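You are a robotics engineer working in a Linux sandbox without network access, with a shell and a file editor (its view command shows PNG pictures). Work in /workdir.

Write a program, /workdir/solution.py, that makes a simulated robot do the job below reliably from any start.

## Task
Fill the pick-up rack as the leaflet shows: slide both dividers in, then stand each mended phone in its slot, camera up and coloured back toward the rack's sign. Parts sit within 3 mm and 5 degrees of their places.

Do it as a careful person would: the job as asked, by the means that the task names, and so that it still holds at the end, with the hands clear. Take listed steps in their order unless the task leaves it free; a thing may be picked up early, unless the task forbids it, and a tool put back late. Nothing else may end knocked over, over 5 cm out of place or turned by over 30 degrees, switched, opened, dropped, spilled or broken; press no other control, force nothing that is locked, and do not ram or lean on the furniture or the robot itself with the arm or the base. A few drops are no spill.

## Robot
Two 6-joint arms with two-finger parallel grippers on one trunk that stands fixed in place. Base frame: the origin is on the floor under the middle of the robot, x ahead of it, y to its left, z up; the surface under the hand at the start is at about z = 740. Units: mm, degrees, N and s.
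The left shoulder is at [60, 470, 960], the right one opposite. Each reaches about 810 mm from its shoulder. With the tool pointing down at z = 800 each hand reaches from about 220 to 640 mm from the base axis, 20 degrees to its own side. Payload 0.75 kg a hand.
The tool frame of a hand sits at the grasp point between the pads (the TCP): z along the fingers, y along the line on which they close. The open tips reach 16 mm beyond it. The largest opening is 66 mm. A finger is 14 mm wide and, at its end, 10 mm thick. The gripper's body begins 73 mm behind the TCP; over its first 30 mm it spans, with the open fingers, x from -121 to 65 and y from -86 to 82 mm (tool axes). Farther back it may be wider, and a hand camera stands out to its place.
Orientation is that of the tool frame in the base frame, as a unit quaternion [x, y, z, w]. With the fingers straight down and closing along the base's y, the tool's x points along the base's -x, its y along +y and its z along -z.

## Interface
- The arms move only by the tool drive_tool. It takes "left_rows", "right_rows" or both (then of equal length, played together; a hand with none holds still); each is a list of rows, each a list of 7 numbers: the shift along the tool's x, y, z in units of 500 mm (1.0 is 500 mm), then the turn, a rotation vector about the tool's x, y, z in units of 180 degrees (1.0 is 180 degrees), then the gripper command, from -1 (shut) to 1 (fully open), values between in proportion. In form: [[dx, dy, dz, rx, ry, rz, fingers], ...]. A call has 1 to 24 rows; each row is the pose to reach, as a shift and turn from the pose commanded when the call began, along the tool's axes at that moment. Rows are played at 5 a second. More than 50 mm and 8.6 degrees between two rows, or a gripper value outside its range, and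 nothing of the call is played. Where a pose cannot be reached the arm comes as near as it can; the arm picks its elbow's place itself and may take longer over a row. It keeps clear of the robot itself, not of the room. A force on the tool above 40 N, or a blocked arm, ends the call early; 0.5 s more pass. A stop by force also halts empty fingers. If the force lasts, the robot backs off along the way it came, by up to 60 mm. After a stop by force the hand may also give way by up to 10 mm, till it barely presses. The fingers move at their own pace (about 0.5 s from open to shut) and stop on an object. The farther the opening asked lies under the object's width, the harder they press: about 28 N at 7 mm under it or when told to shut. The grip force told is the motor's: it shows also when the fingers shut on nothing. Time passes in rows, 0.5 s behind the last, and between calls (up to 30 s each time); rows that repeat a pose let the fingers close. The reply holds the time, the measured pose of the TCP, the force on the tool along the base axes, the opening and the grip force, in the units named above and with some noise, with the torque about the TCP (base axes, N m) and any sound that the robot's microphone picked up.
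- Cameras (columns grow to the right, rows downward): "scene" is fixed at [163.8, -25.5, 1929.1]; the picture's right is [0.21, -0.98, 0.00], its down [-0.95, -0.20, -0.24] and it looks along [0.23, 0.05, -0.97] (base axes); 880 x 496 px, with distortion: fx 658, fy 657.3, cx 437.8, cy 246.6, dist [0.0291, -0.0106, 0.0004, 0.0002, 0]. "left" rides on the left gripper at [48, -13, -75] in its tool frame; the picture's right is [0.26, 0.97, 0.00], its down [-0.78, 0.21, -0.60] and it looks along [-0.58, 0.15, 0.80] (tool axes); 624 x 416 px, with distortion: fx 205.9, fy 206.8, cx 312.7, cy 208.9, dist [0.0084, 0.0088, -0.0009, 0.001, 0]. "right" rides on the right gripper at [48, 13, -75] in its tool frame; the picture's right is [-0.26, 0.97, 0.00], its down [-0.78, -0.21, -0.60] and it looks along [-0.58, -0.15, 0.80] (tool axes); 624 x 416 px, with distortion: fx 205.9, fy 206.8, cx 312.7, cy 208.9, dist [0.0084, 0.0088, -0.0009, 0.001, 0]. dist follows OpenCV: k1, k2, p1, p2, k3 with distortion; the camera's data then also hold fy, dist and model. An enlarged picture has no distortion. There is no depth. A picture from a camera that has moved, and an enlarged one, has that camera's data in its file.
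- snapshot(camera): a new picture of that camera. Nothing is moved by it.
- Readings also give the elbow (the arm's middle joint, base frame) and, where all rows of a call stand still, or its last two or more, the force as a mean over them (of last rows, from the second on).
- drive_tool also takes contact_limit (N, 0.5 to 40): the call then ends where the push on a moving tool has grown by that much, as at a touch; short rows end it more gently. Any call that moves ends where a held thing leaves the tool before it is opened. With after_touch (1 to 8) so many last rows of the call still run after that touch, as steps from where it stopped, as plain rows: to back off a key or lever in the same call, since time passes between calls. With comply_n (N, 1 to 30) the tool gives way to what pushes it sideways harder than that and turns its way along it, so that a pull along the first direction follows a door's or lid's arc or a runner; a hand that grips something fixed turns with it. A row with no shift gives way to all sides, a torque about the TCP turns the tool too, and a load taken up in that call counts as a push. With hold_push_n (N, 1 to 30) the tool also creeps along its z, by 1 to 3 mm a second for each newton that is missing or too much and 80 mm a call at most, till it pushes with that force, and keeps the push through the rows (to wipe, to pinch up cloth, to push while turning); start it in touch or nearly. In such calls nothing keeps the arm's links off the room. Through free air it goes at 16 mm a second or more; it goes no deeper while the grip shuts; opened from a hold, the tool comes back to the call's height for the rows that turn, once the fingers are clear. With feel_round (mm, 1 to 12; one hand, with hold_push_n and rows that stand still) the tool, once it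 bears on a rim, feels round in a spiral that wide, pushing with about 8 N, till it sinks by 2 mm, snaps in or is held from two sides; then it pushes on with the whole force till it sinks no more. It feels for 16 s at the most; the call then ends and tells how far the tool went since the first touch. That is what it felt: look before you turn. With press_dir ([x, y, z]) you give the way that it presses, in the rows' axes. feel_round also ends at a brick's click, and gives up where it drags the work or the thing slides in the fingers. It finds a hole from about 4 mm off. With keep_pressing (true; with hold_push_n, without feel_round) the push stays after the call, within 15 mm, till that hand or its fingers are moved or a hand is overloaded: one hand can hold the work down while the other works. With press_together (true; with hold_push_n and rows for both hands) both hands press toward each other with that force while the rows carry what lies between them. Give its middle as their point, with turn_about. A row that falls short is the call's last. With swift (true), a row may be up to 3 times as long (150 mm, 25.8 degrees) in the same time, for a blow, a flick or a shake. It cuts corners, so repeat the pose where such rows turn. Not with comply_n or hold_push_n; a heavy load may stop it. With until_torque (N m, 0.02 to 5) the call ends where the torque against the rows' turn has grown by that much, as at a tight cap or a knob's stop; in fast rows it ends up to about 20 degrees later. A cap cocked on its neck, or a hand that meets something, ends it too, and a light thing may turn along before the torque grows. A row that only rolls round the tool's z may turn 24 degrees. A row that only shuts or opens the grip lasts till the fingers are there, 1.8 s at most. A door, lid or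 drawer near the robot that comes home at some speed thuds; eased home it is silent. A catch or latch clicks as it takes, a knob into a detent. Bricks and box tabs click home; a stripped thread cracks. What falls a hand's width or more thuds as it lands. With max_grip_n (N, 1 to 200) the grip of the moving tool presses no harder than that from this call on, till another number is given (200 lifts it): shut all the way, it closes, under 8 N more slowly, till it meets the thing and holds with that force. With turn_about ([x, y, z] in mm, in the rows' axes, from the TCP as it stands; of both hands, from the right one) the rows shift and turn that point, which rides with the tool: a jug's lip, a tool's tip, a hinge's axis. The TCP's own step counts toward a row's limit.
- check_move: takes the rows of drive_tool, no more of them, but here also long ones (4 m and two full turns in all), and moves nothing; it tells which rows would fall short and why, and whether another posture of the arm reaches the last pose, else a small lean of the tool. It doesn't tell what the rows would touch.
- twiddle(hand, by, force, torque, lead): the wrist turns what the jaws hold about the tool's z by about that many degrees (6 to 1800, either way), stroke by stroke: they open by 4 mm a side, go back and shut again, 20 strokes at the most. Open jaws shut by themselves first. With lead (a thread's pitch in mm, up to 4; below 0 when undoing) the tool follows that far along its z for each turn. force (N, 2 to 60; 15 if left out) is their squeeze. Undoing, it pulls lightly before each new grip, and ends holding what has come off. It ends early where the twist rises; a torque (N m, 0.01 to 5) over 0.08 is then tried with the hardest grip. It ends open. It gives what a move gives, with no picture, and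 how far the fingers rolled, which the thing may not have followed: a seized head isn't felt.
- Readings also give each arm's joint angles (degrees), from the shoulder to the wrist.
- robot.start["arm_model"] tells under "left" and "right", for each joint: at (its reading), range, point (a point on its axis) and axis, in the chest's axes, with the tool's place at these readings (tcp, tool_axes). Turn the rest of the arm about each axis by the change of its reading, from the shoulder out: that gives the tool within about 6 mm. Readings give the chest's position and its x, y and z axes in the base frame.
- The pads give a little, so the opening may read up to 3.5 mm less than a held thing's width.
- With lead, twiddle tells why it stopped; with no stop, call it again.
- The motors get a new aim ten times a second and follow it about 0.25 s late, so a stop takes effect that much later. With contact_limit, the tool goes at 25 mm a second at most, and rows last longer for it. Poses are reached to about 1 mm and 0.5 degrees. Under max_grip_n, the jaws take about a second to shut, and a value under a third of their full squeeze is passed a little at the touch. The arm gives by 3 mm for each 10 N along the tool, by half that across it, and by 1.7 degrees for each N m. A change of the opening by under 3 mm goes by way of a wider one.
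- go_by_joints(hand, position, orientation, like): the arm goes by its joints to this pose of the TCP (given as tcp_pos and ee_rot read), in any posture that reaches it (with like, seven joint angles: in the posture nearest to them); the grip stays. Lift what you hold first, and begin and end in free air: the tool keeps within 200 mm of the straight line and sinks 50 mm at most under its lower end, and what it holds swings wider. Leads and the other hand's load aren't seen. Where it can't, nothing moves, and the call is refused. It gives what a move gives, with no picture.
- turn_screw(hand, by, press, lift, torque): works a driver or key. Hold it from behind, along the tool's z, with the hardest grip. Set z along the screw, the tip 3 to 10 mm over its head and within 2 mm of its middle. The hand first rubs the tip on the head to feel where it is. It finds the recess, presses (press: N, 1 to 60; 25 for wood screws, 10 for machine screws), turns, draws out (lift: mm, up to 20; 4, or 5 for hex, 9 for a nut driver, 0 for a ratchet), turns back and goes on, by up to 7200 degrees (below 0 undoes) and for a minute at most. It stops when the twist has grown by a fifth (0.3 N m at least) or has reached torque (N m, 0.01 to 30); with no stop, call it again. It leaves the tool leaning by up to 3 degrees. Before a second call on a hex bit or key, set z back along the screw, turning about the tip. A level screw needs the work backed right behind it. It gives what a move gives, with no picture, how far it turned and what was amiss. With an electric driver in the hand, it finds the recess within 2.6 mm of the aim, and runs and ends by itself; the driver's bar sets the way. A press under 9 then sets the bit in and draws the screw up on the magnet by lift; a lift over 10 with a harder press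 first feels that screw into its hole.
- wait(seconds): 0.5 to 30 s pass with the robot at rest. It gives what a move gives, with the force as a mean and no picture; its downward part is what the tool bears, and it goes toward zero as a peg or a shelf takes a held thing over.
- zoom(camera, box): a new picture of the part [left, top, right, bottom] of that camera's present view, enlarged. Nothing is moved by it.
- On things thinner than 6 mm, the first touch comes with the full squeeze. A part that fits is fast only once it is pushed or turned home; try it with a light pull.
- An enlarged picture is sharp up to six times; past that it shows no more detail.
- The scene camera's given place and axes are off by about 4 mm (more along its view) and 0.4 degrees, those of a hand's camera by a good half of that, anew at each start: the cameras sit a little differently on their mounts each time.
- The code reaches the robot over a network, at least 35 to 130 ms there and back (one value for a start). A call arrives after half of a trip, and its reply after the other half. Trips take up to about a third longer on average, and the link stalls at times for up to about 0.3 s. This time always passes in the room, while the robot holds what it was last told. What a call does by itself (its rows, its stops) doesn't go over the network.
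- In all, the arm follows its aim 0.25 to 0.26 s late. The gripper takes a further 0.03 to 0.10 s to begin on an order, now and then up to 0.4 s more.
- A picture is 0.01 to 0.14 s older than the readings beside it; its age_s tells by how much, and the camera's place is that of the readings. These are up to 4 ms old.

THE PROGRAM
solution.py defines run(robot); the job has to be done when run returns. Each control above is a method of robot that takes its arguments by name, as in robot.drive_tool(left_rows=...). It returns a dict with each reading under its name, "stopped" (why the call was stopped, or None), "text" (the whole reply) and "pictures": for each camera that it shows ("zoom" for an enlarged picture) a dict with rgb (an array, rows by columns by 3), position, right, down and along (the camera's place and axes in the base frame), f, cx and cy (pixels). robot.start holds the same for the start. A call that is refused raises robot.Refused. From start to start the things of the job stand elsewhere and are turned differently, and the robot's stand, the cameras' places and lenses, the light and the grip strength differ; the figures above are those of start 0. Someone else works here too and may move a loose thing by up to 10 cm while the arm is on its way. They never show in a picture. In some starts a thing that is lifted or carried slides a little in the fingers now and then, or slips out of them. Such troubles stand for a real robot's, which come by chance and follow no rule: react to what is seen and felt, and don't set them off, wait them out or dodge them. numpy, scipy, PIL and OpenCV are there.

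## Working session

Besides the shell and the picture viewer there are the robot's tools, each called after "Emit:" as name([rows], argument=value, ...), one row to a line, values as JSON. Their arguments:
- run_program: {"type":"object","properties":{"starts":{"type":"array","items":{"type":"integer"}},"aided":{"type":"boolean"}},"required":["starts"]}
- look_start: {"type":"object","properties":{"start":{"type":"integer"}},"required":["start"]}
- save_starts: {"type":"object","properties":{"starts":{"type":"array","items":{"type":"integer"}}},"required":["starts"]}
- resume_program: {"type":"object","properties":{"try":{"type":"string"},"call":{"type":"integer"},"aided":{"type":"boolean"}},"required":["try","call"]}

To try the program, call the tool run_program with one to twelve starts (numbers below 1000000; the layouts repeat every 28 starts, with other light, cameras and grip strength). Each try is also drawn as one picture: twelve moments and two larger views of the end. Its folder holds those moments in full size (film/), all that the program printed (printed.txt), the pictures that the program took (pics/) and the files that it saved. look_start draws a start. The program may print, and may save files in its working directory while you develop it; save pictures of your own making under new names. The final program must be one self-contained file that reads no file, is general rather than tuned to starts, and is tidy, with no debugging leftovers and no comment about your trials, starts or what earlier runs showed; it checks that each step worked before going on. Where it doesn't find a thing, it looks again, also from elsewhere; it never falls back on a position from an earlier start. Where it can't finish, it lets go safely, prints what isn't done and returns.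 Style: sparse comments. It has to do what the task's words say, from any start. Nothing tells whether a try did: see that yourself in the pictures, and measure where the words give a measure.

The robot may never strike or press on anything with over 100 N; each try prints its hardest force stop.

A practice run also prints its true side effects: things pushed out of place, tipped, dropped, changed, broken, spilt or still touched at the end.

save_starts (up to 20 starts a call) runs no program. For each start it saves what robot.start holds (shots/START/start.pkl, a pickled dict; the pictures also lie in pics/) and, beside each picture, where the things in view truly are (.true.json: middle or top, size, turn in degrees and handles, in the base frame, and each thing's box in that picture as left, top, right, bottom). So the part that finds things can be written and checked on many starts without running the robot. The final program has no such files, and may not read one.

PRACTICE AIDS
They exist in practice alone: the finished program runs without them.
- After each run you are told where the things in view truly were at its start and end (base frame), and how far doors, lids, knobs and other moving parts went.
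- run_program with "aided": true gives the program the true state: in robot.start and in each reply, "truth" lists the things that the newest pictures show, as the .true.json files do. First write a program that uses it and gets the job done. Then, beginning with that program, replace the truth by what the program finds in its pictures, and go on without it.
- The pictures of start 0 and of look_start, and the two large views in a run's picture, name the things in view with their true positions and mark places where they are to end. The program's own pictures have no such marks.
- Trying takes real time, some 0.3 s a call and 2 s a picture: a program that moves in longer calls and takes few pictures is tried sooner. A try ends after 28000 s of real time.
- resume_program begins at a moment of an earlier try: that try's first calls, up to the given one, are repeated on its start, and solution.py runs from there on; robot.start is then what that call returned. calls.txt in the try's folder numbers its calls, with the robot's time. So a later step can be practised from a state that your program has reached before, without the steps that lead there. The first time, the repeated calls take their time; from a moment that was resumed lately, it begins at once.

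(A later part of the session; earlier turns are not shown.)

```bash
cd /workdir/dev; sed -n 231,640p p9_job.py
```

```text
            a, b = (bone_points(arm.bones(angles[0, best])) for arm, angles in zip((giver, taker), q))
            gap = np.minimum(gap, np.linalg.norm(a[:, :, None] - b[:, None], axis=3).min((1, 2)) - 2 * BONE)
            cost = cost[best] + np.where(gap > 20, np.clip(50 - gap, 0, 50) / 8, np.inf)
            P = P[best[np.argsort(cost)[:min(10, np.isfinite(cost).sum())]]]
            if not len(P) or not scale:
                return P[0] if len(P) else None
            steps = self.rng.normal(size=(60, 6)) * scale * [25, 25, 25, 10, 10, 10]
            P = np.concatenate([P] + [P @ twist(step) for step in steps])


# ---------------------------------------------------------------- the job


def entry(thing):
    """How far over its seat a thing is just clear of the rack."""
    if thing.solid is DIVIDER:
        return STEPS[0] - GROOVE_FLOOR
    row = SLOT_Y.index(thing.place[1, 3])
    return STEPS[row] - SLOT_FLOORS[row]


class Job(Hands):
    def final_costs(self, thing, grasps, least=-1.5):
        """What it costs the right hand to seat a thing with each of these grasps."""
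        world = self.bench.world(but=[thing], floor=TABLE)
        seated = self.rack.pose @ thing.place @ np.array([grasp.G for grasp in grasps])
        T = np.array([seated, shift(z=entry(thing) + 6) @ seated, seated @ shift(z=-35)])
        cost = strain(self.right.joints(T)).max(0)
        for k in np.flatnonzero(np.isfinite(cost)):
            gap = hand_gap(world, T[:, k], grasps[k].width + 8, 4).min()
            cost[k] += max(7 - gap, 0) + 5 * max(2 - gap, 0) if gap > least else np.inf
        return cost

    def choose_grasp(self, thing, keep=None):
        """The arm and grasp that make for the easiest way from where a thing lies to its place."""
        divider = thing.solid is DIVIDER
        grasps = DIVIDER_GRASPS if divider else top_grasps(thing.pose)
        to_go = None if divider else costs_to_go(self.final_costs(thing, FINALS))
        T = thing.pose @ np.array([grasp.G for grasp in grasps]).reshape(-1, 4, 4)
        options = []
        for arm in [self.right] if divider else self.arms:
            q = arm.joints(np.array([T, T @ shift(z=-STANDOFF)]))
            cost = strain(q).max(0) + [grasp.cost for grasp in grasps]
            cost += self.final_costs(thing, grasps) if divider else (to_go[arm.side] + TAKE_COSTS).min()
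            for miss in thing.misses:
                cost += 6 * np.exp(-np.linalg.norm((T - miss)[:, :3, 2:] * [60, 1], axis=(1, 2)) / 15)
            if keep:
                cost += np.minimum(abs(q[0] - keep[1]).max(1) / 6, 6) if arm is keep[0] else 6
            options += [(cost[k], arm, grasps[k], q[:, k]) for k in np.flatnonzero(np.isfinite(cost))]
        world, best = self.bench.world(but=[thing], floor=TABLE - 30), (np.inf, None, None)
        for cost, arm, grasp, q in sorted(options, key=lambda option: option[0]):
            if cost >= best[0]:
                break
            gap = arm_gap(world, arm, q, grasp.opening).min()
            if gap < 0.5 and arm_gap(world, arm, q, grasp.opening, spare=-5).min() < (-2.5 if keep else -6):
                continue
            cost += max(8 - gap, 0) / 1.5 + 3 * max(2 - gap, 0)
            if not divider and cost < best[0]:
                rest = to_go[arm.side] - (to_go[arm.side] + TAKE_COSTS).min()
                cost += (meeting_costs(grasp, cost + rest + TAKE_COSTS < best[0]) + rest).min()
            if cost < best[0]:
                best = cost, arm, grasp
        if best[0] == np.inf:
            raise Trouble(f"no way to take the {thing.name} to its place")
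        return best[1:]

    def go_beside(self, thing):
        """Takes the right hand's camera to where it sees the side of a divider."""
        others = [apply(inv(thing.pose), t.pose[:3, 3]) for t in self.bench.resting(thing) if t.solid is DIVIDER]
        sides = [-np.sign(p[0]) for p in others if np.linalg.norm(p) < 70] or [1, -1]

        def wanted(q, C):
            across = unit(apply(inv(thing.pose), C[:, :3, 3]))[:, 0]
            return 20 * np.clip(0.6 - np.max([side * across for side in sides], 0), 0, 1)

        self.go_to_view(self.right, thing.points().mean(0), 240, wanted)

    def go_in_front(self, aside):
        """Takes the right hand's camera to where it sees the phones' backs, with the rack across the picture."""
        middle = self.rack.pose @ shift(z=95)

        def wanted(q, C):
            C = inv(middle) @ C
            return 12 * np.linalg.norm(unit(C[:, :3, 3]) - [aside, -0.5, 0.85], axis=1) + 6 * abs(C[:, 0, 1])

        self.go_to_view(self.right, middle[:3, 3], 255, wanted)

    def view_divider(self, thing):
        """Tells its high end from its low end."""
        self.go_beside(thing)
        view = self.bench.zoom("right", thing.points(), 30)
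        fit = max((self.bench.fit(thing, view, thing.pose @ pose(rz(flip)), np.diag(STANDING)) for flip in (0, 180)),
                  key=lambda fit: fit.quality)
        if fit.quality < 0.45:
            raise Trouble(f"the {thing.name} is not where it was")
        self.bench.note(thing, view, fit)

    def pick(self, thing):
        if thing.solid is DIVIDER:
            self.view_divider(thing)
        keep = None
        for _ in range(4):
            arm, grasp = self.choose_grasp(thing, keep)
            T = thing.pose @ grasp.G @ shift(z=-STANDOFF)
            distance, angle = apart(arm.tool(), T)
            if keep and distance < 25 and angle < 15:
                break
            self.park(self.other(arm))
            self.rig.grip(arm, grasp.opening)
            self.go(arm, T)
            view, fit = self.look(arm, thing)
            if thing.solid is PHONE:
                thing.weigh_ends(camera_end(view, fit.M))
            keep = arm, arm.joints(thing.pose @ grasp.G)
        else:
            raise Trouble(f"no steady view of the {thing.name}")
        thing.home = thing.pose if thing.home is None else thing.home
        self.close_on(arm, thing, grasp, lambda: self.look(arm, thing, 0.5))
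        self.rig.line(arm, shift(z=45) @ arm.tool(), 0.4, free=False)
        self.inspect_load(arm)

    def hand_over(self, giver):
        taker, thing = self.other(giver), giver.load
        self.park(taker)
        for _ in range(3):
            to_go = costs_to_go(self.final_costs(thing, FINALS))[giver.side]
            cost = meeting_costs(giver.grasp, np.isfinite(to_go)) + to_go
            plans = ((TAKES[k], self.meeting(giver, taker, TAKES[k])) for k in np.argsort(cost)[:8] if cost[k] < np.inf)
            grasp, P = next((plan for plan in plans if plan[1] is not None), (None, None))
            if grasp is None:
                raise Trouble(f"no way to pass the {thing.name} on")
            planned = giver.grasp.G
            self.go(giver, P @ planned)
            self.inspect_load(giver)
            if apart(planned, giver.grasp.G)[0] < 8:
                break
        thing.expect(giver.load_pose(), np.array([4, 4, 4, 2, 2, 2.0]))
        self.rig.grip(taker, grasp.opening)
        self.go(taker, thing.pose @ grasp.G @ shift(z=-STANDOFF))
        self.look(taker, thing, 0.45)
        self.close_on(taker, thing, grasp, lambda: self.look(taker, thing, 0.45))
        self.let_go(giver, giver.grasp.opening, STANDOFF)
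        self.inspect_load(taker)

    def over(self, thing, offset, lean=0.0):
        """The tool's pose that holds the load so far off its seat, in the rack's axes, leaning toward the sign."""
        return self.rack.pose @ shift(*offset) @ thing.place @ pose(rx(lean)) @ self.right.grasp.G

    def foot_error(self, thing, T):
        """How far the ends of the load's foot are from where this pose of the tool would have them."""
        foot = np.array([[0, -52, 0], [0, 52, 0]] if thing.solid is DIVIDER else [[-22, -62.5, 0], [22, -62.5, 0]])
        foot = apply(inv(self.right.grasp.G), foot)
        return (apply(self.right.tool(), foot) - apply(T, foot)) @ self.rack.pose[:3, :3]

    def hover(self, thing, T, tolerance, free):
        self.rig.settle(self.right, T, lambda: abs(self.foot_error(thing, T) / tolerance).max(), shift(z=11) @ T,
                        0.3, free)

    def lower(self, thing, T, patience):
        """One step down; False if the load bears on something. Long steps against a rim would tip the rack."""
        self.rig.line(self.right, T, 0.25, free=False)
        short = self.foot_error(thing, T)[:, 2].mean() - patience
        return short < (2.5 if self.right.upward_force > max(self.right.drags) + 3 else 7.5)

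    def insert(self, thing):
        arm, rim, divider = self.right, entry(thing), thing.solid is DIVIDER
        self.park(self.left)
        self.go(arm, self.over(thing, (0, 0, rim + 25)))
        for attempt, (across, along) in enumerate(((0, 0), (0, 1.5), (1.5, 1), (-1.5, 2), (0, 3))):
            self.inspect_load(arm)
            self.look(arm, self.rack, 0.4)
            if self.final_costs(thing, [arm.grasp], -4)[0] == np.inf:
                arm.grasp = arm.grasp._replace(final=False)
                return
            if divider:
                # It clears the back wall, then rides down it, leaning so that its toe clears the front wall.
                lean = 2.5 + along
                steps = [self.over(thing, (across, -3 - along, rim + z), lean) for z in (6, -10, -18)]
                steps += [self.over(thing, (0, 2 + along, z), lean) for z in (52, 33, 26, 18)]
                steps.append(self.over(thing, (0, 0, 6), 1))
            else:
                steps = [self.over(thing, (0, across, z)) for z in (rim + 8, rim - 8, rim - 16)]
                steps.append(self.over(thing, (0, 0, 6)))
            self.hover(thing, steps[0], [0.9, 2.2, 3.5] if divider else [3, 1.2, 3.5], True)
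            if all(self.lower(thing, step, attempt / 2) for step in steps[1:]):
                return self.seat(thing)
            self.rig.line(arm, shift(z=17) @ steps[0], 0.3, free=False)
        arm.grasp = arm.grasp._replace(final=not divider)
        raise Trouble(f"the {thing.name} does not go in")

    def seat(self, thing, inspect=True):
        """Sets the load down in the middle of its slot, lets go and measures how it stands."""
        arm, phone = self.right, thing.solid is PHONE

        def error():
            return self.foot_error(thing, self.over(thing, (0, 0, 0))).mean(0)

        for attempt in range(4 if phone else 1):
            if phone:
                if inspect:
                    self.inspect_load(arm, free=False)
                self.look(arm, self.rack, 0.36)
                if (abs(error()[:2]) > [13, 6]).any():
                    raise Trouble(f"the {thing.name} seems to be beside its slot")
                if attempt and abs(error() / [0.9, 1.3, 4]).max() < 1 + 0.3 * attempt:
                    break
                self.hover(thing, self.over(thing, (0, 0, 5)), [0.9, 1.5, 4], False)
            self.rig.line(arm, self.over(thing, (0, 0, -2.5)), 0.2, free=False)
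        if error()[2] > 8:
            raise Trouble(f"the {thing.name} does not go home")
        thing.seat = inv(self.rack.pose) @ arm.load_pose()
        thing.expect(arm.load_pose())
        self.let_go(arm, self.release_opening(thing, arm.grasp), 45)
        self.review(thing)

    def release_opening(self, thing, grasp):
        world, T = self.bench.world(but=[thing], floor=TABLE), thing.pose @ grasp.G
        openings = np.minimum(grasp.width + np.array([10, 14, 18]), OPEN)
        return max(o for o in openings if o == openings[0] or hand_gap(world, T, o, 0) > 4)

    def check(self, thing, view):
        """Measures how a thing stands, in a picture in which the rack has just been measured."""
        phone = thing.solid is PHONE
        standing = shift(*(thing.seat - thing.place)[:2, 3].clip([-10, -1], [10, 1]) * phone) @ thing.place
        play = (shift(y=-62.5), [3.5, 0.4, 1, 2.2, 1.2, 0.25]) if phone else (np.eye(4), [0.6, 1.2, 2, 0.6, 0.8, 0.4])
        fit = self.bench.fit(thing, view, self.rack.pose @ standing, spread(play))
        if fit.quality > 0.45:
            thing.expect(view.T @ fit.M)
            thing.seat, thing.checked = inv(self.rack.pose) @ thing.pose, True
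        return fit.quality > 0.45

    def review(self, *things):
        """Measures how these things stand in the rack, and the phones round them, which a hand may have brushed."""
        for thing in things:
            thing.checked = False
        for aside in 0, 0.35, -0.35:
            if things[0].solid is DIVIDER:
                self.go_beside(things[0])
            else:
                self.go_in_front(aside)
            view = self.look(self.right, self.rack, 0.4)[0]
            for thing in self.bench.riders(self.rack):
                if thing.solid is PHONE or thing in things:
                    self.check(thing, view)
            missing = [thing for thing in things if not thing.checked]
            if not missing:
                return
        for thing in missing:
            thing.pose = thing.seat = None
        raise Trouble(f"the {missing[0].name} does not stand in its slot")

    def straighten(self, thing):
        """Takes hold of a thing in its slot and sets it down again."""
        arm, grasps = self.right, DIVIDER_GRASPS if thing.solid is DIVIDER else TAKES[len(RELAYS):]
        cost = self.final_costs(thing, grasps) + [grasp.cost for grasp in grasps]
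        if cost.min() == np.inf:
            raise Trouble(f"no room to take the {thing.name} again")
        grasp = grasps[np.argmin(cost + duration(arm.joints(thing.pose @ np.array([g.G for g in grasps])), arm.q) / 4)]
        grasp = grasp._replace(opening=self.release_opening(thing, grasp))
        self.park(self.left)
        self.rig.grip(arm, grasp.opening)
        self.go(arm, thing.pose @ grasp.G @ shift(z=-50))
        self.close_on(arm, thing, grasp, lambda: self.look(arm, self.rack, 0.36))
        self.rig.line(arm, shift(z=5) @ arm.tool(), 0.25, free=False)
        self.seat(thing, inspect=False)

    def place(self, thing):
        """Does whatever is left to do, from wherever the thing is."""
        again, phone = 0, thing.solid is PHONE
        for _ in range(16):
            holder = self.bench.holder(thing)
            if holder and (holder.askew > 1 or not phone and not holder.grasp.final):
                self.put_back(holder)
                self.recover()
            elif holder and phone and thing.end < 1:
                self.show(holder)
            elif holder is self.right and holder.grasp.final:
                self.insert(thing)
            elif holder:
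                self.hand_over(holder)
            elif thing.pose is None:
                self.search(thing)
            elif thing.seat is None:
                self.pick(thing)
            elif not thing.checked:
                self.review(thing)
            elif thing.in_place(2.2 + 0.2 * again if phone else 3, 3.5):
                return
            else:
                again += 1
                self.straighten(thing)
        raise Trouble(f"the {thing.name} does not come to its place")

    def search(self, thing):
        """Looks for a thing on the table, also face down, then in its own slot, then with the hands' cameras."""
        def found(camera):
            top = self.bench.overview(camera)
            return self.bench.find(thing, top) or thing.solid is PHONE and self.bench.find(thing, top, face_down=True)

        for arm in self.arms:
            self.park(arm)
        if found("scene"):
            return
        if thing.home is not None and not thing.sought:
            thing.seat, thing.pose, thing.sought = thing.place, self.rack.pose @ thing.place, True
            return self.review(thing)
        for arm, side in (self.right, -1), (self.left, 1):
            for x, y in () if arm.load else ((480, 120), (480, 400)):
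                self.go_to_view(arm, np.array([x, side * y, TABLE]), 330, lambda q, C: 10 * C[:, 2, 2])
                if found(arm.side):
                    return
        raise Trouble(f"the {thing.name} is not to be seen")

    def back_off(self):
        """Draws a load straight out of the rack, and empty fingers straight back from what they are near."""
        for arm in sorted(self.arms, key=lambda arm: arm.load is not None):
            if arm.load:
                rise = self.over(arm.load, (0, 0, entry(arm.load) + 25))[:3, 3] - arm.tool()[:3, 3]
                if arm is self.right and np.linalg.norm(rise[:2]) < 80 and rise[2] > 5:
                    self.rig.line(arm, shift(z=rise[2]) @ arm.tool(), 0.3, free=False)
            elif arm_gap(self.bench.world([self.other(arm)]), arm, arm.q, arm.width) < 15:
                self.let_go(arm, min(max(arm.opening, arm.width + 10, 18), OPEN), 50)
            self.park(arm)

    def recover(self):
        self.back_off()
        self.bench.survey()

    def persist(self, step, *things):
        for attempt in range(6):
            try:
                if attempt:
                    self.recover()
                return step(*things)
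            except Trouble as trouble:
                if attempt == 5:
                    raise
                print(f"Trying again: {trouble}.")

    def calibrate_on_best(self, arm):
        bright = [t for t in self.bench.resting() if t.solid is PHONE and t.colour != "black"]
        if arm is self.right and self.rack.pose is not None:
            self.calibrate(arm, self.rack, 300)
        elif bright:
            handy = [400, SHOULDER[arm.side][1] / 2]
            self.calibrate(arm, min(bright, key=lambda t: np.linalg.norm(t.pose[:2, 3] - handy)), 210)
        else:
            raise Trouble("no phone is to be seen")

    def prepare(self):
        for arm in self.right, self.left:
            self.park(arm, TABLE + 120)
        self.bench.survey()

    def reach(self, thing):
        return np.linalg.norm((self.rack.pose @ thing.place)[:2, 3] - SHOULDER["right"][:2])

    def work(self):
        self.persist(self.prepare)
        for arm in self.right, self.left:
            self.persist(self.calibrate_on_best, arm)
        self.persist(self.bench.survey)
        if self.rack.pose is None:
            self.persist(self.search, self.rack)
        for _ in range(3):
            for group in [self.bench.dividers] + self.bench.rows:
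                for thing in sorted(group, key=self.reach, reverse=True):
                    try:
                        if not thing.in_place(2.7, 4.5):
                            self.persist(self.place, thing)
                    except Trouble as trouble:
                        if thing.solid is DIVIDER:
                            raise
                        print(f"Leaving it for later: {trouble}.")
                        self.leave()
            if all(thing.in_place(2.7, 4.5) for thing in self.bench.dividers + self.bench.phones):
                break

    def leave(self):
        """Empties the hands and takes them clear."""
        try:
            self.persist(self.empty_hands)
        except Trouble as trouble:
            print(f"The hands are not clear: {trouble}.")

    def empty_hands(self):
        self.back_off()
        for arm in self.arms:
            if arm.load:
                self.put_back(arm)
                self.recover()


def run(robot):
    job = Job(robot)
    try:
        job.work()
    except Trouble as trouble:
        print(f"Giving up: {trouble}.")
    job.leave()
    undone = [thing.name for thing in job.bench.dividers + job.bench.phones if not thing.in_place()]
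    print("Not in place: " + ", ".join(undone) + "." if undone else "The rack is filled.")
```

```bash
cd /workdir/dev; cat p4_vision.py p5_scene.py; cat dbg.py v.sh mk.sh
```

```text
# ---------------------------------------------------------------- fitting solids to pictures

DRAWS, SCATTER = np.random.default_rng(0).normal(size=(2500, 6)), np.random.default_rng(0).random((1500, 2))


def tone(rgb):
    """Two colour differences and the brightness, all logarithmic."""
    r, g, b = np.moveaxis(np.log(np.asarray(rgb, np.float32) + 12), -1, 0)
    return np.stack([(r - g) * 0.707, (r + g - 2 * b) * 0.408, (r + g + b) / 3], -1)


def unlike(tones, reference, shade=0.45):
    """How far tones lie from a reference tone. On strong colours hue counts most and shade least."""
    strength = np.hypot(*reference[:2])
    light = (tones[..., 2] - reference[2]) / (0.35 + 0.9 * strength)
    light = np.maximum(light, -shade * light)
    if strength < 0.13:
        return np.sqrt((((tones - reference)[..., :2] / 0.1) ** 2).sum(-1) + light ** 2)
    a, b = reference[:2] / strength
    along = np.maximum(tones[..., 0] * a + tones[..., 1] * b, 0)
    hue = (tones[..., 1] * a - tones[..., 0] * b) / (0.045 + 0.16 * along)
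    return np.sqrt(hue ** 2 + (np.log((along + 0.06) / (strength + 0.06)) / 0.5) ** 2 + light ** 2)


class View:
    """A picture without distortion. Poses called M are in the camera's frame."""

    def __init__(self, picture, gain=np.float32(1)):
        self.f, self.c = picture["f"], np.array([picture["cx"], picture["cy"]])
        U, _, V = np.linalg.svd(np.c_[picture["right"], picture["down"], picture["along"]])
        self.told = self.T = pose(U @ V, picture["position"])
        self.image = np.minimum(picture["rgb"].astype(np.float32) * gain, 255 * gain.min())
        self.size = np.array(self.image.shape[1::-1])
        self.blockers, self.camera, self.q = [], None, None

    def project(self, points):
        return self.pixels(apply(inv(self.T), points))

    def pixels(self, P):
        return self.c + self.f * P[..., :2] / np.maximum(P[..., 2:], 1e-3)

    def rays(self, u):
        return np.concatenate([(u - self.c) / self.f, np.ones(u.shape[:-1] + (1,))], -1)

    def inside(self, u, margin):
        return ((u >= margin) & (u <= self.size - 1 - margin)).all(-1)

    def sample(self, u, image=None):
        u = u.astype(np.float32)
        return cv2.remap(self.image if image is None else image, u[..., 0], u[..., 1], cv2.INTER_LINEAR,
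                         borderMode=cv2.BORDER_REPLICATE)

    def hidden(self, P):
        out = np.zeros(P.shape[:-1], bool)
        for solid, M in self.blockers:
            out |= hit(solid, M, P)[0] < 1
        return out

    def edge_points(self, solid, M, spacing):
        """Visible points on edges: on the solid, in the picture, their normals there, and which are outline."""
        E = solid.edges
        facing = ((E[:, 2:4] * (inv(M)[:3, 3] - E[:, :1])).sum(-1) > 0) & ~mirrors(solid, M, E[:, 2:4])
        rim = facing.sum(1) == 1
        shown = rim | (facing.all(1) & ((E[:, 2] * E[:, 3]).sum(1) < 0.8))
        inner = np.where(rim[:, None], -np.where(facing[:, :1], E[:, 3], E[:, 2]), unit(E[:, 4] - E[:, 0]))[shown]
        E, rim = E[shown], rim[shown]
        length = np.linalg.norm(self.pixels(apply(M, E[:, 0])) - self.pixels(apply(M, E[:, 1])), axis=1)
        ends = np.r_[0, np.cumsum(np.clip(length / spacing, 1e-3, 80))]
        at = np.arange(0.5, ends[-1])
        i = np.searchsorted(ends, at) - 1
        X = E[i, 0] + ((at - ends[i]) / np.diff(ends)[i])[:, None] * (E[i, 1] - E[i, 0])
        P = apply(M, X)
        u = self.pixels(P)
        keep = (P[:, 2] > 20) & self.inside(u, 4) & ~self.hidden(P)
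        if len(solid.pieces) > 1:
            keep &= hit(solid, M, P)[0] > 1 - 0.6 / np.linalg.norm(P, axis=1)
        along = unit(self.pixels(apply(M, X + 0.1 * unit(E[i, 1] - E[i, 0]))) - u)
        n = np.c_[-along[:, 1], along[:, 0]]
        inward = self.pixels(apply(M, X + 0.1 * inner[i])) - u
        n[(n * inward).sum(1) > 0] *= -1
        return X[keep], u[keep], n[keep], rim[i][keep]

    def profiles(self, u, n, offsets, blur):
        image = cv2.GaussianBlur(self.image, (0, 0), blur)
        line = u[:, None] + offsets[:, None] * n[:, None]
        side = np.c_[n[:, 1], -n[:, 0]][:, None]
        return sum(self.sample(line + k * side, image) for k in (-2, 0, 2)) / 3

    def slopes(self, M, X, n):
        """Pixels that edge points move along their normals, for each mm and degree of the solid."""
        P = apply(M, X)
        z = P[:, 2:]
        g = self.f * np.c_[n / z, -(n * P[:, :2]).sum(1, keepdims=True) / z ** 2] @ M[:3, :3]
        return np.c_[g, np.radians(np.cross(X, g))]

    def colour_of(self, solid, M):
        """Taken from the faces that are seen most squarely, since gloss pales the others."""
        corners = np.clip(self.pixels(apply(M, solid.points)), 0, self.size - 1)
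        u = corners.min(0) + np.ptp(corners, axis=0) * SCATTER
        depth, square = facing(solid, M, self.rays(u))
        u, depth, square = u[square > 0], depth[square > 0], square[square > 0]
        shown = ~self.hidden(self.rays(u) * depth[:, None])
        if shown.sum() < 5:
            return np.zeros(3)
        return np.median(self.sample(u[None, shown & (square >= min(0.5, np.sort(square[shown])[-5] * 0.8))])[0], 0)


def mirrors(solid, M, normals):
    """A phone's screen seen at a slant shows only its surroundings."""
    return (normals[..., 2] < -0.99) & (solid is PHONE and not shows_screen(M))


def shows_screen(M):
    return unit(inv(M)[:3, 3])[2] < -0.6


def hit(solid, M, rays):
    back = inv(M)
    depth, face = solid.cast(back[:3, 3], rays.reshape(-1, 3) @ back[:3, :3].T)
    return depth.reshape(rays.shape[:-1]), face.reshape(rays.shape[:-1])


def facing(solid, M, rays):
    """Where rays meet a solid and the cosine of their slant: 0 on a phone's screen and -1 for a miss."""
    depth, face = hit(solid, M, rays)
    normal = solid.planes[face, :3]
    square = -(normal @ M[:3, :3].T * unit(rays)).sum(-1) * ((normal[..., 2] > -0.99) | (solid is not PHONE))
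    return depth, np.where(face < 0, -1, square)


class Edges:
    """Points on a solid's edges, with a score for each offset at which the edge might truly lie."""

    def __init__(self, view, X, u, n, rim, scores, step):
        self.view, self.X, self.u, self.n, self.rim, self.scores, self.step = view, X, u, n, rim, scores, step
        self.reach = scores.shape[1] // 2

    def search(self, M, root):
        """The best pose out of many drawn from the spread root."""
        J = self.view.slopes(M, self.X, self.n) @ root / self.step
        rows = np.arange(len(J))
        centre, spread = np.zeros(6), np.eye(6) * 1.2
        for _ in range(6):
            blur = np.clip(0.15 * np.sqrt(((J @ spread) ** 2).sum(1).mean()), 0.7, 3)
            scores = np.pad(gaussian_filter1d(self.scores.clip(0) ** 2, blur, axis=1) * blur, ((0, 0), (1, 1)))
            trial = centre + DRAWS @ spread.T
            at = np.clip(np.rint(trial @ J.T).astype(int) + self.reach + 1, 0, scores.shape[1] - 1)
            best = trial[np.argsort(0.001 * (trial ** 2).sum(1) - scores[rows, at].mean(1))[:40]]
            centre, spread = best[:10].mean(0), np.linalg.cholesky(np.cov(best.T) * 1.5 + 1e-4 * np.eye(6))
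        return M @ twist(root @ best[0])

    def settle(self, M, guess, root, wide):
        """Least squares on the pose and on how much blur swells the outline."""
        a, b, c = self.scores[:, :-2], self.scores[:, 1:-1], self.scores[:, 2:]
        weight = np.where((b > a) & (b >= c) & (b > 0.25), b, 0) ** 3
        place = np.arange(1 - self.reach, self.reach) + np.clip((a - c) / np.minimum(a - 2 * b + c, -1e-6), -1, 1) / 2
        prior, swell = block_diag(inv(root @ root.T), 2.0), 0.0
        for sigma in np.geomspace(wide, 0.8, 8) * self.step:
            now = ((self.view.pixels(apply(M, self.X)) - self.u) * self.n).sum(1) + swell * self.rim
            error = place * self.step - now[:, None]
            w = weight * np.exp(-0.5 * (error / sigma) ** 2)
            total = w.sum(1)
            self.found = total / (total + 0.05)
            J = np.c_[self.view.slopes(M, self.X, self.n), self.rim]
            trust = self.found / (2 * self.step) ** 2
            H = J.T @ (J * trust[:, None])
            pull = J.T @ (trust * (w * error).sum(1) / (total + 1e-9)) - prior @ np.r_[untwist(inv(guess) @ M), swell]
            step = np.linalg.solve(H + prior, pull)
            M, swell = M @ twist(step[:6]), swell + step[6]
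        self.information = H[:6, :6] - np.outer(H[6, :6], H[6, :6]) / (H + prior)[6, 6]
        return M


def outline_edges(view, solid, M, colour, step, reach):
    X, u, n, rim = view.edge_points(solid, M, 6)
    if rim.sum() < 12:
        return None
    beside = view.rays(u[:, None] + np.array([-2.5, 2.5])[:, None] * step * n[:, None])
    square = facing(solid, M, beside)[1]
    keep = rim | ((square >= 0).all(1) & (len(solid.pieces) == 1))
    X, u, n, rim, square = X[keep], u[keep], n[keep], rim[keep], np.where(rim, square[:, 0], square.min(1))[keep]
    real = view.profiles(u, n, np.arange(-reach - 3, reach + 4) * step, 0.6 * step)
    far = unlike(tone(real), tone(colour))
    within, beyond = (far[:, :-6] + far[:, 1:-5]) / 2, (far[:, 5:-1] + far[:, 6:]) / 2
    brighter = real[:, 4:-2].sum(2) > real[:, 2:-4].sum(2)
    fitting = np.where(rim[:, None],
                       0.7 + 0.7 * (beyond - within) / (beyond + within + 0.3) - 0.15 * np.clip(within - 1.5, 0, 3),
                       0.95 - 0.25 * np.clip(np.maximum(within, beyond) - 1.5, 0, 3) - 0.35 * brighter)
    if solid is PHONE:
        fitting += (0.8 - fitting) * np.clip(2.25 - 5 * abs(square[:, None]), 0, 1)
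    change = np.linalg.norm(real[:, 4:-2] - real[:, 2:-4], axis=2)
    level = real[:, 3:-3].mean(2).min(1, keepdims=True) * 0.05 + 4
    peak = change / maximum_filter1d(change + 1e-3, 5, axis=1)
    scores = peak * change / (change + level) * gaussian_filter1d(fitting.clip(0.2, 1), 1.0, axis=1)
    return Edges(view, X, u, n, rim, scores, step)


def face_shades(solid):
    normal, offset = solid.planes[:, :3], -solid.planes[:, 3]
    outer = ((abs(normal[:, 0]) > 0.99) & (offset > 128)) | ((abs(normal[:, 1]) > 0.99) & (offset > 57))
    _, first, kind = np.unique(np.c_[np.round(normal * 2.4) + 0.0, outer], axis=0, return_index=True,
                               return_inverse=True)
    up = normal[first, 2]
    return kind.ravel(), np.where(up > 0.85, 1, np.where(up > 0.2, 0.78, np.where(outer[first], 0.66, 0.52)))


RACK_KIND, RACK_SHADE = face_shades(RACK)


def rack_edges(view, M, step, reach, learn):
    """The rack's edges lie close together, so whole rendered profiles are matched."""
    X, u, n, _ = view.edge_points(RACK, M, 7)
    half, none = 4, len(RACK_SHADE)
    rays = view.rays(u[:, None] + np.arange(-3 * half - 1, 3 * half + 2)[:, None] / 3 * step * n[:, None])
    depth, face = hit(RACK, M, rays)
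    keep = ~view.hidden(rays[:, ::13] * np.minimum(depth[:, ::13, None], 2000)).any(1)
    if keep.sum() < 20:
        return None
    X, u, n, face = X[keep], u[keep], n[keep], face[keep]
    kind = np.where(face < 0, none, RACK_KIND[face])
    real = view.profiles(u, n, np.arange(-half - reach, half + reach + 1) * step, 0.55 * step)
    middle, coarse = real[:, reach:reach + 2 * half + 1], kind[:, 1::3]
    colours = np.r_[RACK_SHADE, 0][:, None] ** [1, 1, 1.6] * np.percentile(middle[coarse < none], 80, axis=0)
    for k in range(none * learn):
        pure = (kind[:, :-2:3] == k) & (coarse == k) & (kind[:, 2::3] == k)
        if pure.sum() > 15:
            colours[k] = np.median(middle[pure], 0)
    light = (middle.sum(2) * (coarse < none)).sum(1) / (colours[coarse].sum((1, 2)) + 1)
    model = colours[kind] * (light.clip(0.3, 1.3)[:, None, None] if learn else 1)
    behind = np.where(coarse[:, :1] == none, real[:, 0], real[:, -1])
    model = np.where((kind == none)[..., None], behind[:, None], model)
    model = np.diff(gaussian_filter1d(model, 2.4, axis=1, mode="nearest")[:, 1::3], axis=1)
    model *= np.hanning(2 * half + 4)[2:-2, None] ** 0.5
    windows = np.lib.stride_tricks.sliding_window_view(np.diff(real, axis=1), 2 * half, axis=1)
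    size = np.sqrt((model ** 2).sum((1, 2)))[:, None]
    scores = np.einsum("nsck,nkc->ns", windows, model) / (size + 3)
    scores /= np.sqrt((windows ** 2).sum((2, 3)) + (0.6 * size) ** 2 + 16)
    keep = size[:, 0] > 7
    if keep.sum() < 20:
        return None
    return Edges(view, X[keep], u[keep], n[keep], np.zeros(keep.sum()), scores[keep], step)


Fit = namedtuple("Fit", "M quality information")


def spread(*parts):
    """Root of the sum of spreads, each given as (frame within the solid's frame, six deviations or a root)."""
    total = np.zeros((6, 6))
    for T, deviations in parts:
        R = T[:3, :3]
        A = np.block([[R, np.radians(np.cross(T[:3, 3], R.T).T)], [np.zeros((3, 3)), R]])
        A = A @ (np.diag(deviations) if np.ndim(deviations) == 1 else deviations)
        total += A @ A.T
    return np.linalg.cholesky(total)


def fit_outline(view, solid, guess, root, colour):
    X, _, n, _ = view.edge_points(solid, guess, 12)
    span = 2.8 * np.sqrt(((view.slopes(guess, X, n) @ root) ** 2).sum(1).max(initial=0))
    first = np.clip(span / 25, 1.5, 3)
    M = guess
    for step, reach in (first, int(np.clip(span / first, 6, 35))), (1.5, 7), (1, 5), (1, 3):
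        edges = outline_edges(view, solid, M, colour, step, reach)
        if edges is None:
            return Fit(guess, 0.0, np.zeros((6, 6)))
        if M is guess:
            M = edges.settle(edges.search(M, root), guess, root, 1.5)
        else:
            M = edges.settle(M, guess, root, reach / 2)
        colour = view.colour_of(solid, M) if solid is PHONE else colour
    return Fit(M, edges.found.mean(), edges.information)


def turn_onto_rack(view, M, widest, rolls):
    """Turns the camera so that the rack's edges meet those in the picture best."""
    _, u, n, _ = view.edge_points(RACK, M, 9)
    if len(u) < 20:
        return M
    face = hit(RACK, M, view.rays(u[:, None] + np.array([-4, 4])[:, None] * n[:, None]))[1]
    contrast = np.diff(np.where(face < 0, 0.3, RACK_SHADE[RACK_KIND[face]]))[:, 0]
    grey = np.log(cv2.GaussianBlur(view.image[..., 0], (0, 0), 2.5) + 20)
    slope = np.dstack([cv2.Sobel(grey, cv2.CV_32F, 1, 0), cv2.Sobel(grey, cv2.CV_32F, 0, 1)]) / 8
    slope /= np.linalg.norm(slope, axis=2, keepdims=True) + 0.015
    rays = view.rays(u)
    axis = unit(rays.mean(0))
    across = unit(np.cross([0, 1, 0], axis))
    axes = np.array([across, np.cross(axis, across)])
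    steps = np.arange(-widest, widest, max(np.degrees(3 / view.f), widest / 30))
    grid = np.stack(np.meshgrid(steps, steps), -1).reshape(-1, 2)
    best = -np.inf, np.eye(3)
    for roll in np.arange(-int(rolls / 1.5), int(rolls / 1.5) + 1) * 1.5:
        P = rays @ rot(axis * roll).T
        moves = np.array([view.pixels(P @ rot(a).T) - view.pixels(P @ rot(-a).T) for a in axes]) / 2
        U = view.pixels(P).astype(np.float32) + np.tensordot(grid, moves, 1).astype(np.float32)
        score = (np.einsum("gnk,nk->gn", view.sample(U, slope), n.astype(np.float32)) * view.inside(U, 0)) @ contrast
        if score.max() > best[0]:
            best = score.max(), rot(grid[score.argmax()] @ axes) @ rot(axis * roll)
    return pose(best[1]) @ M


def fit_rack(view, guess, root):
    widest = min(np.degrees(2.5 * np.linalg.norm(root[:3]) / np.linalg.norm(guess[:3, 3])), 9)
    M = guess
    if widest > 2.5 or view.camera == "scene":
        M = turn_onto_rack(view, guess, widest, max(widest, 2 * np.linalg.norm(root[5])))
    for step, reach, learn in (2.5, 6, False), (1.6, 5, False), (1, 5, True), (1, 3, True):
        edges = rack_edges(view, M, step, reach, learn)
        if edges is None:
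            return Fit(guess, 0.0, np.zeros((6, 6)))
        M = edges.settle(M, guess, root, reach * 0.6)
    return Fit(M, edges.found.mean(), edges.information)


# ---------------------------------------------------------------- searching the table

AREA = box(200, 830, -640, 640, TABLE, TABLE)
CELL, LEVEL = 2.5, TABLE + 15


class TopView:
    """A picture laid flat on the table; rows run along x and columns along y."""

    def __init__(self, view):
        self.view, self.corner = view, AREA[0, :2]
        cells = np.indices(((AREA[-1] - AREA[0])[:2] / CELL).astype(int)).transpose(1, 2, 0)
        self.points = np.dstack([self.corner + cells * CELL, np.full(cells.shape[:2], LEVEL)])
        P = apply(inv(view.T), self.points)
        u = view.pixels(P)
        self.seen = view.inside(u, 0) & (P[..., 2] > 0) & ~view.hidden(P)
        self.image = view.sample(u, cv2.GaussianBlur(view.image, (0, 0), 0.6))
        self.tones = tone(self.image)

    def white_balance(self):
        """The gains that give the table its usual colour."""
        green = self.seen & (self.tones[..., 0] < -0.08) & (abs(self.tones[..., 1]) < 0.35)
        return (COLOURS["table"] / np.median(self.image[green], 0)).astype(np.float32)

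    def likeness(self, *names):
        far = np.min([unlike(self.tones, tone(COLOURS[name]), 1.2 if name == "white" else 0.45) for name in names], 0)
        return np.where(self.seen, 1 / (1 + (far / 0.9) ** 2), 0)

    def cells(self, points):
        eye = self.view.T[:3, 3]
        flat = eye + (points - eye) * ((LEVEL - eye[2]) / (points[..., 2:] - eye[2]))
        return (flat[..., :2] - self.corner) / CELL

    def shape(self, points, size=None, origin=(0, 0)):
        hull = cv2.convexHull(np.rint((self.cells(points) - origin)[:, ::-1] * 16).astype(np.int32))
        mask = np.zeros(size or self.seen.shape, np.uint8)
        return cv2.fillConvexPoly(mask, hull, 255, cv2.LINE_AA, 4).astype(np.float32) / 255

    def match(self, likeness, points, stances, count, near=None):
        """Poses at which the outline of these points is filled with a colour that its surroundings lack."""
        middle = np.array([480.0, -150.0]) if near is None else near
        centre, low = (middle - self.corner) / CELL, np.zeros(2, int)
        reach = int(abs(self.cells(apply(shift(*middle) @ np.array(stances), points)) - centre).max()) + 5
        if near is not None:
            low = np.maximum(centre - reach - 10, 0).astype(int)
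            likeness = likeness[low[0]:low[0] + 2 * reach + 20, low[1]:low[1] + 2 * reach + 20]
        size = [next_fast_len(n + reach, True) for n in likeness.shape]
        spectrum = rfft2(np.float32(likeness), size)
        scores = []
        for stance in stances:
            inner = self.shape(apply(shift(*middle) @ stance, points), (2 * reach + 1,) * 2, centre - reach)
            ring = cv2.dilate(inner, cv2.getStructuringElement(cv2.MORPH_ELLIPSE, (7, 7))) - inner
            kernel = rfft2((inner / inner.sum() - ring / ring.sum())[::-1, ::-1], size)
            scores.append(irfft2(spectrum * kernel, size)[reach:, reach:][:likeness.shape[0], :likeness.shape[1]])
        best, which = np.max(scores, 0), np.argmax(scores, 0)
        if near is not None:
            best[np.hypot(*(np.indices(best.shape).T + low - centre).T) > 8] = -1
        found = []
        for _ in range(count):
            at = np.unravel_index(best.argmax(), best.shape)
            found.append((best[at], shift(*(self.corner + (low + at) * CELL)) @ stances[which[at]]))
            outline = self.shape(apply(found[-1][1], points), best.shape, low)
            best[cv2.dilate(outline, np.ones((13, 13))) > 0] = -1
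        return found


def stances(height, step, span=360, R=np.eye(3)):
    return [pose(rz(yaw) @ R, (0, 0, height)) for yaw in np.arange(0, span, step)]


def face_of(view, M):
    """The face that a phone shows, at two pixels to the mm, with its y down the rows."""
    y, x = np.mgrid[-60:60.1:0.5, -27:27.1:0.5]
    P = apply(M, np.dstack([x, y, np.full(x.shape, 3.9 * np.sign(inv(M)[2, 3]))]))
    u = view.pixels(P)
    return view.sample(u), view.inside(u, 0) & ~view.hidden(P)


def camera_end(view, M):
    """Above zero where the lenses and the flash lie at the +y end."""
    face, seen = face_of(view, M)
    seen &= unit(inv(M)[:3, 3])[2] > 0.3
    grey = cv2.GaussianBlur(np.log(face.mean(2) + 25), (0, 0), 1.0)
    marks = np.clip(abs(grey - cv2.GaussianBlur(grey, (0, 0), 5)) - 0.02, 0, 0.25) * seen
    return np.log((marks[-90:-8, 8:66].mean() + 0.001) / (marks[8:90, -66:-8].mean() + 0.001))


def plainness(view, M):
    """Near 1 on the smooth middle of a phone, near 0 on print."""
    grey = np.log(face_of(view, M)[0][80:160, 14:-14].mean(2) + 25)
    return 1 / (1 + (np.mean(abs(cv2.GaussianBlur(grey, (0, 0), 2) - cv2.GaussianBlur(grey, (0, 0), 8))) / 0.02) ** 2)


# ================================================================ development only
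import pickle, time, sys, traceback
np.set_printoptions(suppress=True, linewidth=200, precision=1)
DBG = SimpleNamespace(truth={}, log=[], n=0, calls=0, robot=None, t0=time.time(), last=None, save=True, job=None, rest={}, held=lambda: [a.load.colour + ' mended phone' for a in (DBG.job.arms if DBG.job else []) if a.load])
def _truth(thing, T=None):
    T = thing.pose if T is None else T
    if thing.solid is RACK: t = DBG.truth.get('pick-up rack'); z = 740
    elif thing.solid is PHONE: t = DBG.truth.get(thing.colour + ' mended phone'); z = t and t[0]['centre'][2]
    else: t = DBG.truth.get('rack divider')
    if not t or T is None: return ''
    mid = apply(T, [0, 0, 48.5 if thing.solid is RACK else 52 if thing.solid is DIVIDER else 0])
    t = min(t, key=lambda a: np.linalg.norm(mid - a['centre']))
    return 'err %s yaw %.1f (tilt %.0f/%.0f)' % (mid - t['centre'], wrap(heading(T) - t['yaw']), np.degrees(np.arccos(min(1, abs(T[2, 2])))), t['tilt'])
class Spy:
    def __init__(s, r): s.r = r; s.start = r.start; s.Refused = r.Refused; s.take(r.start)
    def take(s, reply):
        new = {}
        for t in reply.get('truth') or []: new.setdefault(t['name'], []).append(t)
        for k, v in new.items():
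            old = DBG.rest.setdefault(k, v)
            if k != 'rack divider' and 'mailer' not in k and k not in DBG.held() and np.linalg.norm(np.subtract(old[0]['centre'], v[0]['centre'])) + abs(wrap(old[0]['yaw'] - v[0]['yaw'])) * (v[0]['tilt'] < 45) > 3.5:
                print('  MOVED c%d' % DBG.calls, k, old[0]['centre'], old[0]['yaw'], '->', v[0]['centre'], v[0]['yaw'], 'tilt', v[0]['tilt']); DBG.rest[k] = v
            elif k in DBG.held(): DBG.rest[k] = v
        DBG.truth.update(new)
        if 'right_tcp_pos' in reply: DBG.last = reply
        return reply
    def __getattr__(s, name):
        def call(**k):
            DBG.calls += 1
            r = s.take(getattr(s.r, name)(**k))
            if r.get('stopped'): print('  STOPPED', DBG.calls, r['stopped'])
            if name == 'drive_tool':
                DBG.log.append(dict(call=DBG.calls, args=k, reply={a: b for a, b in r.items() if a != 'pictures'}))
                if 'ound' in r['text'] or 'short' in r['text']: print('  TEXT', DBG.calls, [l for l in r['text'].split('\n') if 'ound' in l or 'short' in l])
            return r
        return call
def _draw(view, items, name):
    im = np.ascontiguousarray(np.clip(view.image[:, :, ::-1], 0, 255).astype(np.uint8))
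    for solid, M, col in items:
        for p in view.edge_points(solid, M, 6)[1]: cv2.circle(im, tuple((p * 8).astype(int).tolist()), 7, col, -1, cv2.LINE_AA, 3)
    cv2.imwrite(name, im, [cv2.IMWRITE_JPEG_QUALITY, 88])
def _wrapfit(f, rack):
    def g(view, *a):
        fit = f(view, *a); solid, guess = (RACK, a[0]) if rack else a[:2]
        DBG.n += 1
        DBG.fit = 'f%03d' % DBG.n
        if DBG.save:
            _draw(view, [(solid, guess, (255, 0, 0)), (solid, fit.M, (0, 0, 255))], 'f%03d_c%03d.jpg' % (DBG.n, DBG.calls))
        kind = 'R' if rack else 'P' if solid is PHONE else 'D' if solid is DIVIDER else solid.corners
        DBG.log.append(dict(call=DBG.calls, n=DBG.n, kind=kind, args=a if rack else a[1:], fit=tuple(fit), T=view.T, told=view.told, q=view.q, camera=view.camera,
                            gain=view.gain, f=view.f, c=view.c, blockers=[('R' if s is RACK else s.corners, M) for s, M in view.blockers]))
        return fit
    return g
fit_outline, fit_rack = _wrapfit(fit_outline, False), _wrapfit(fit_rack, True)
_vi = View.__init__
def _vinit(s, picture, gain=np.float32(1)): _vi(s, picture, gain); s.gain = gain
View.__init__ = _vinit
_fit = Bench.fit
def _bfit(s, thing, view, T, root):
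    fit = _fit(s, thing, view, T, root)
    x = ' plain %.2f end %.2f' % (plainness(view, fit.M), camera_end(view, fit.M)) if thing.solid is PHONE and thing.seat is None and thing not in [a.load for a in s.rig.arms.values()] else ''
    col = '' if thing.solid is RACK else ' col %.1f' % unlike(tone(view.colour_of(thing.solid, fit.M)), tone(COLOURS[thing.colour]))
    print('  %s c%d %s %s q %.2f%s%s d %s %s' % (DBG.fit, DBG.calls, view.camera, thing.name, fit.quality, col, x, untwist(inv(T) @ view.T @ fit.M), _truth(thing, view.T @ fit.M)))
    return fit
Bench.fit = _bfit
def _trace(cls, name, after=None):
    f = getattr(cls, name)
    def g(s, *a, **k):
        c = DBG.calls
        if not after: print(' >', name, c, 't', DBG.last['t'], *[getattr(x, 'name', getattr(x, 'side', '')) for x in a])
        r = f(s, *a, **k)
        if after: after(s, c, r, *a, **k)
        return r
    setattr(cls, name, g)
def _line(s, c, r, arm, T, *a, **k):
    print('    line c%d' % DBG.calls, arm.side, 'off', untwist(inv(T) @ arm.tool()), 'F', np.array(DBG.last[arm.side + '_wrist_force']), 'w', arm.width, *([] if not (arm.load and arm.grasp.final and DBG.job) else ['foot', DBG.job.foot_error(arm.load, DBG.job.over(arm.load, (0, 0, 0))).mean(0)]))
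def _go(s, c, r, arm, T, *a, **k):
    print('    go c%d-%d' % (c, DBG.calls), arm.side, 'at', T[:3, 3], 'q', arm.q.round(), 'off', untwist(inv(T) @ arm.tool()), 'w', arm.width)
def _grip(s, c, r, arm, o): print('    grip c%d' % DBG.calls, arm.side, o, 'w', arm.width, DBG.last[arm.side + '_grip_force'])
_trace(Rig, 'line', _line); _trace(Rig, 'grip', _grip)
if 'Job' in globals():
    _trace(Job, 'go', _go)
    _ji = Job.__init__
    def _jinit(s, r): _ji(s, r); DBG.job = s
    Job.__init__ = _jinit
    def _check(s, c, r, thing, view):
        x = ''
        T = DBG.truth.get('pick-up rack'); t = DBG.truth.get('rack divider' if thing.solid is DIVIDER else thing.colour + ' mended phone')
        if T and t:
            R = pose(rz(T[0]['yaw']), [*T[0]['centre'][:2], 740]); want = apply(thing.place, [0, 0, 52 * (thing.solid is DIVIDER)])
            t = min(t, key=lambda a: np.linalg.norm(apply(inv(R), a['centre']) - want)); x = 'TRUE %s tilt %s' % (apply(inv(R), t['centre']) - want, t['tilt'])
        mid = [0, 0, 52 * (thing.solid is DIVIDER)]
        print('  CHECK' if r else '  UNSEEN', thing.name, apply(thing.seat, mid) - apply(thing.place, mid), '%.1f mm %.1f deg' % thing.error(), x)
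    _trace(Job, 'check', _check)
    def _co(s, c, r, arm, thing, grasp, look): print('  HOLD', arm.side, 'wide' if grasp.width > 20 else 'flat', 'final' if grasp.final else '', 'tip', apply(arm.grasp.G, [PAD_X, 0, TIP]), 'dir', arm.grasp.G[:3, 2] * 10, 'q', arm.q.round())
    _trace(Job, 'close_on', _co)
    for _n in 'calibrate put_back pick hand_over insert seat straighten search recover review show'.split():
        if hasattr(Job, _n): _trace(Job, _n)
_run = run if 'run' in globals() else None
def run(robot):
    out = sys.stdout; sys.stdout = open('dbg.txt', 'w', 1)
    try: (experiment if 'experiment' in globals() else _run)(Spy(robot))
    except Exception: traceback.print_exc(file=sys.stdout)
    finally:
        sys.stdout.close(); sys.stdout = out
        print(''.join([l for l in open('dbg.txt') if not l.startswith(' ')][-14:]), end='')
        print('calls', DBG.calls, 'real', round(time.time() - DBG.t0), 'sim', DBG.last['t'])
        pickle.dump(DBG.log, open('log.pkl', 'wb'))
# compact trace: v.sh run from to
grep -v ' scene ' /workdir/runs/$1/dbg.txt | sed -e 's/  */ /g' -e 's/\[ /[/g' -e 's/ \]/]/g' -e 's/\. / /g' -e 's/\.\]/]/g' | awk -v a=$2 -v b=$3 '{ if (match($0, / c[0-9]+/)) c = substr($0, RSTART+2, RLENGTH-2)+0; if (c >= a && c <= b) print }' | cut -c1-${4:-170}
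cd /workdir/dev; cat p[0-9]_*.py > S.py
if [ -n "$1" ]; then cat S.py dbg.py $( [ "$1" != job ] && echo $1 ) > ../solution.py; fi
```

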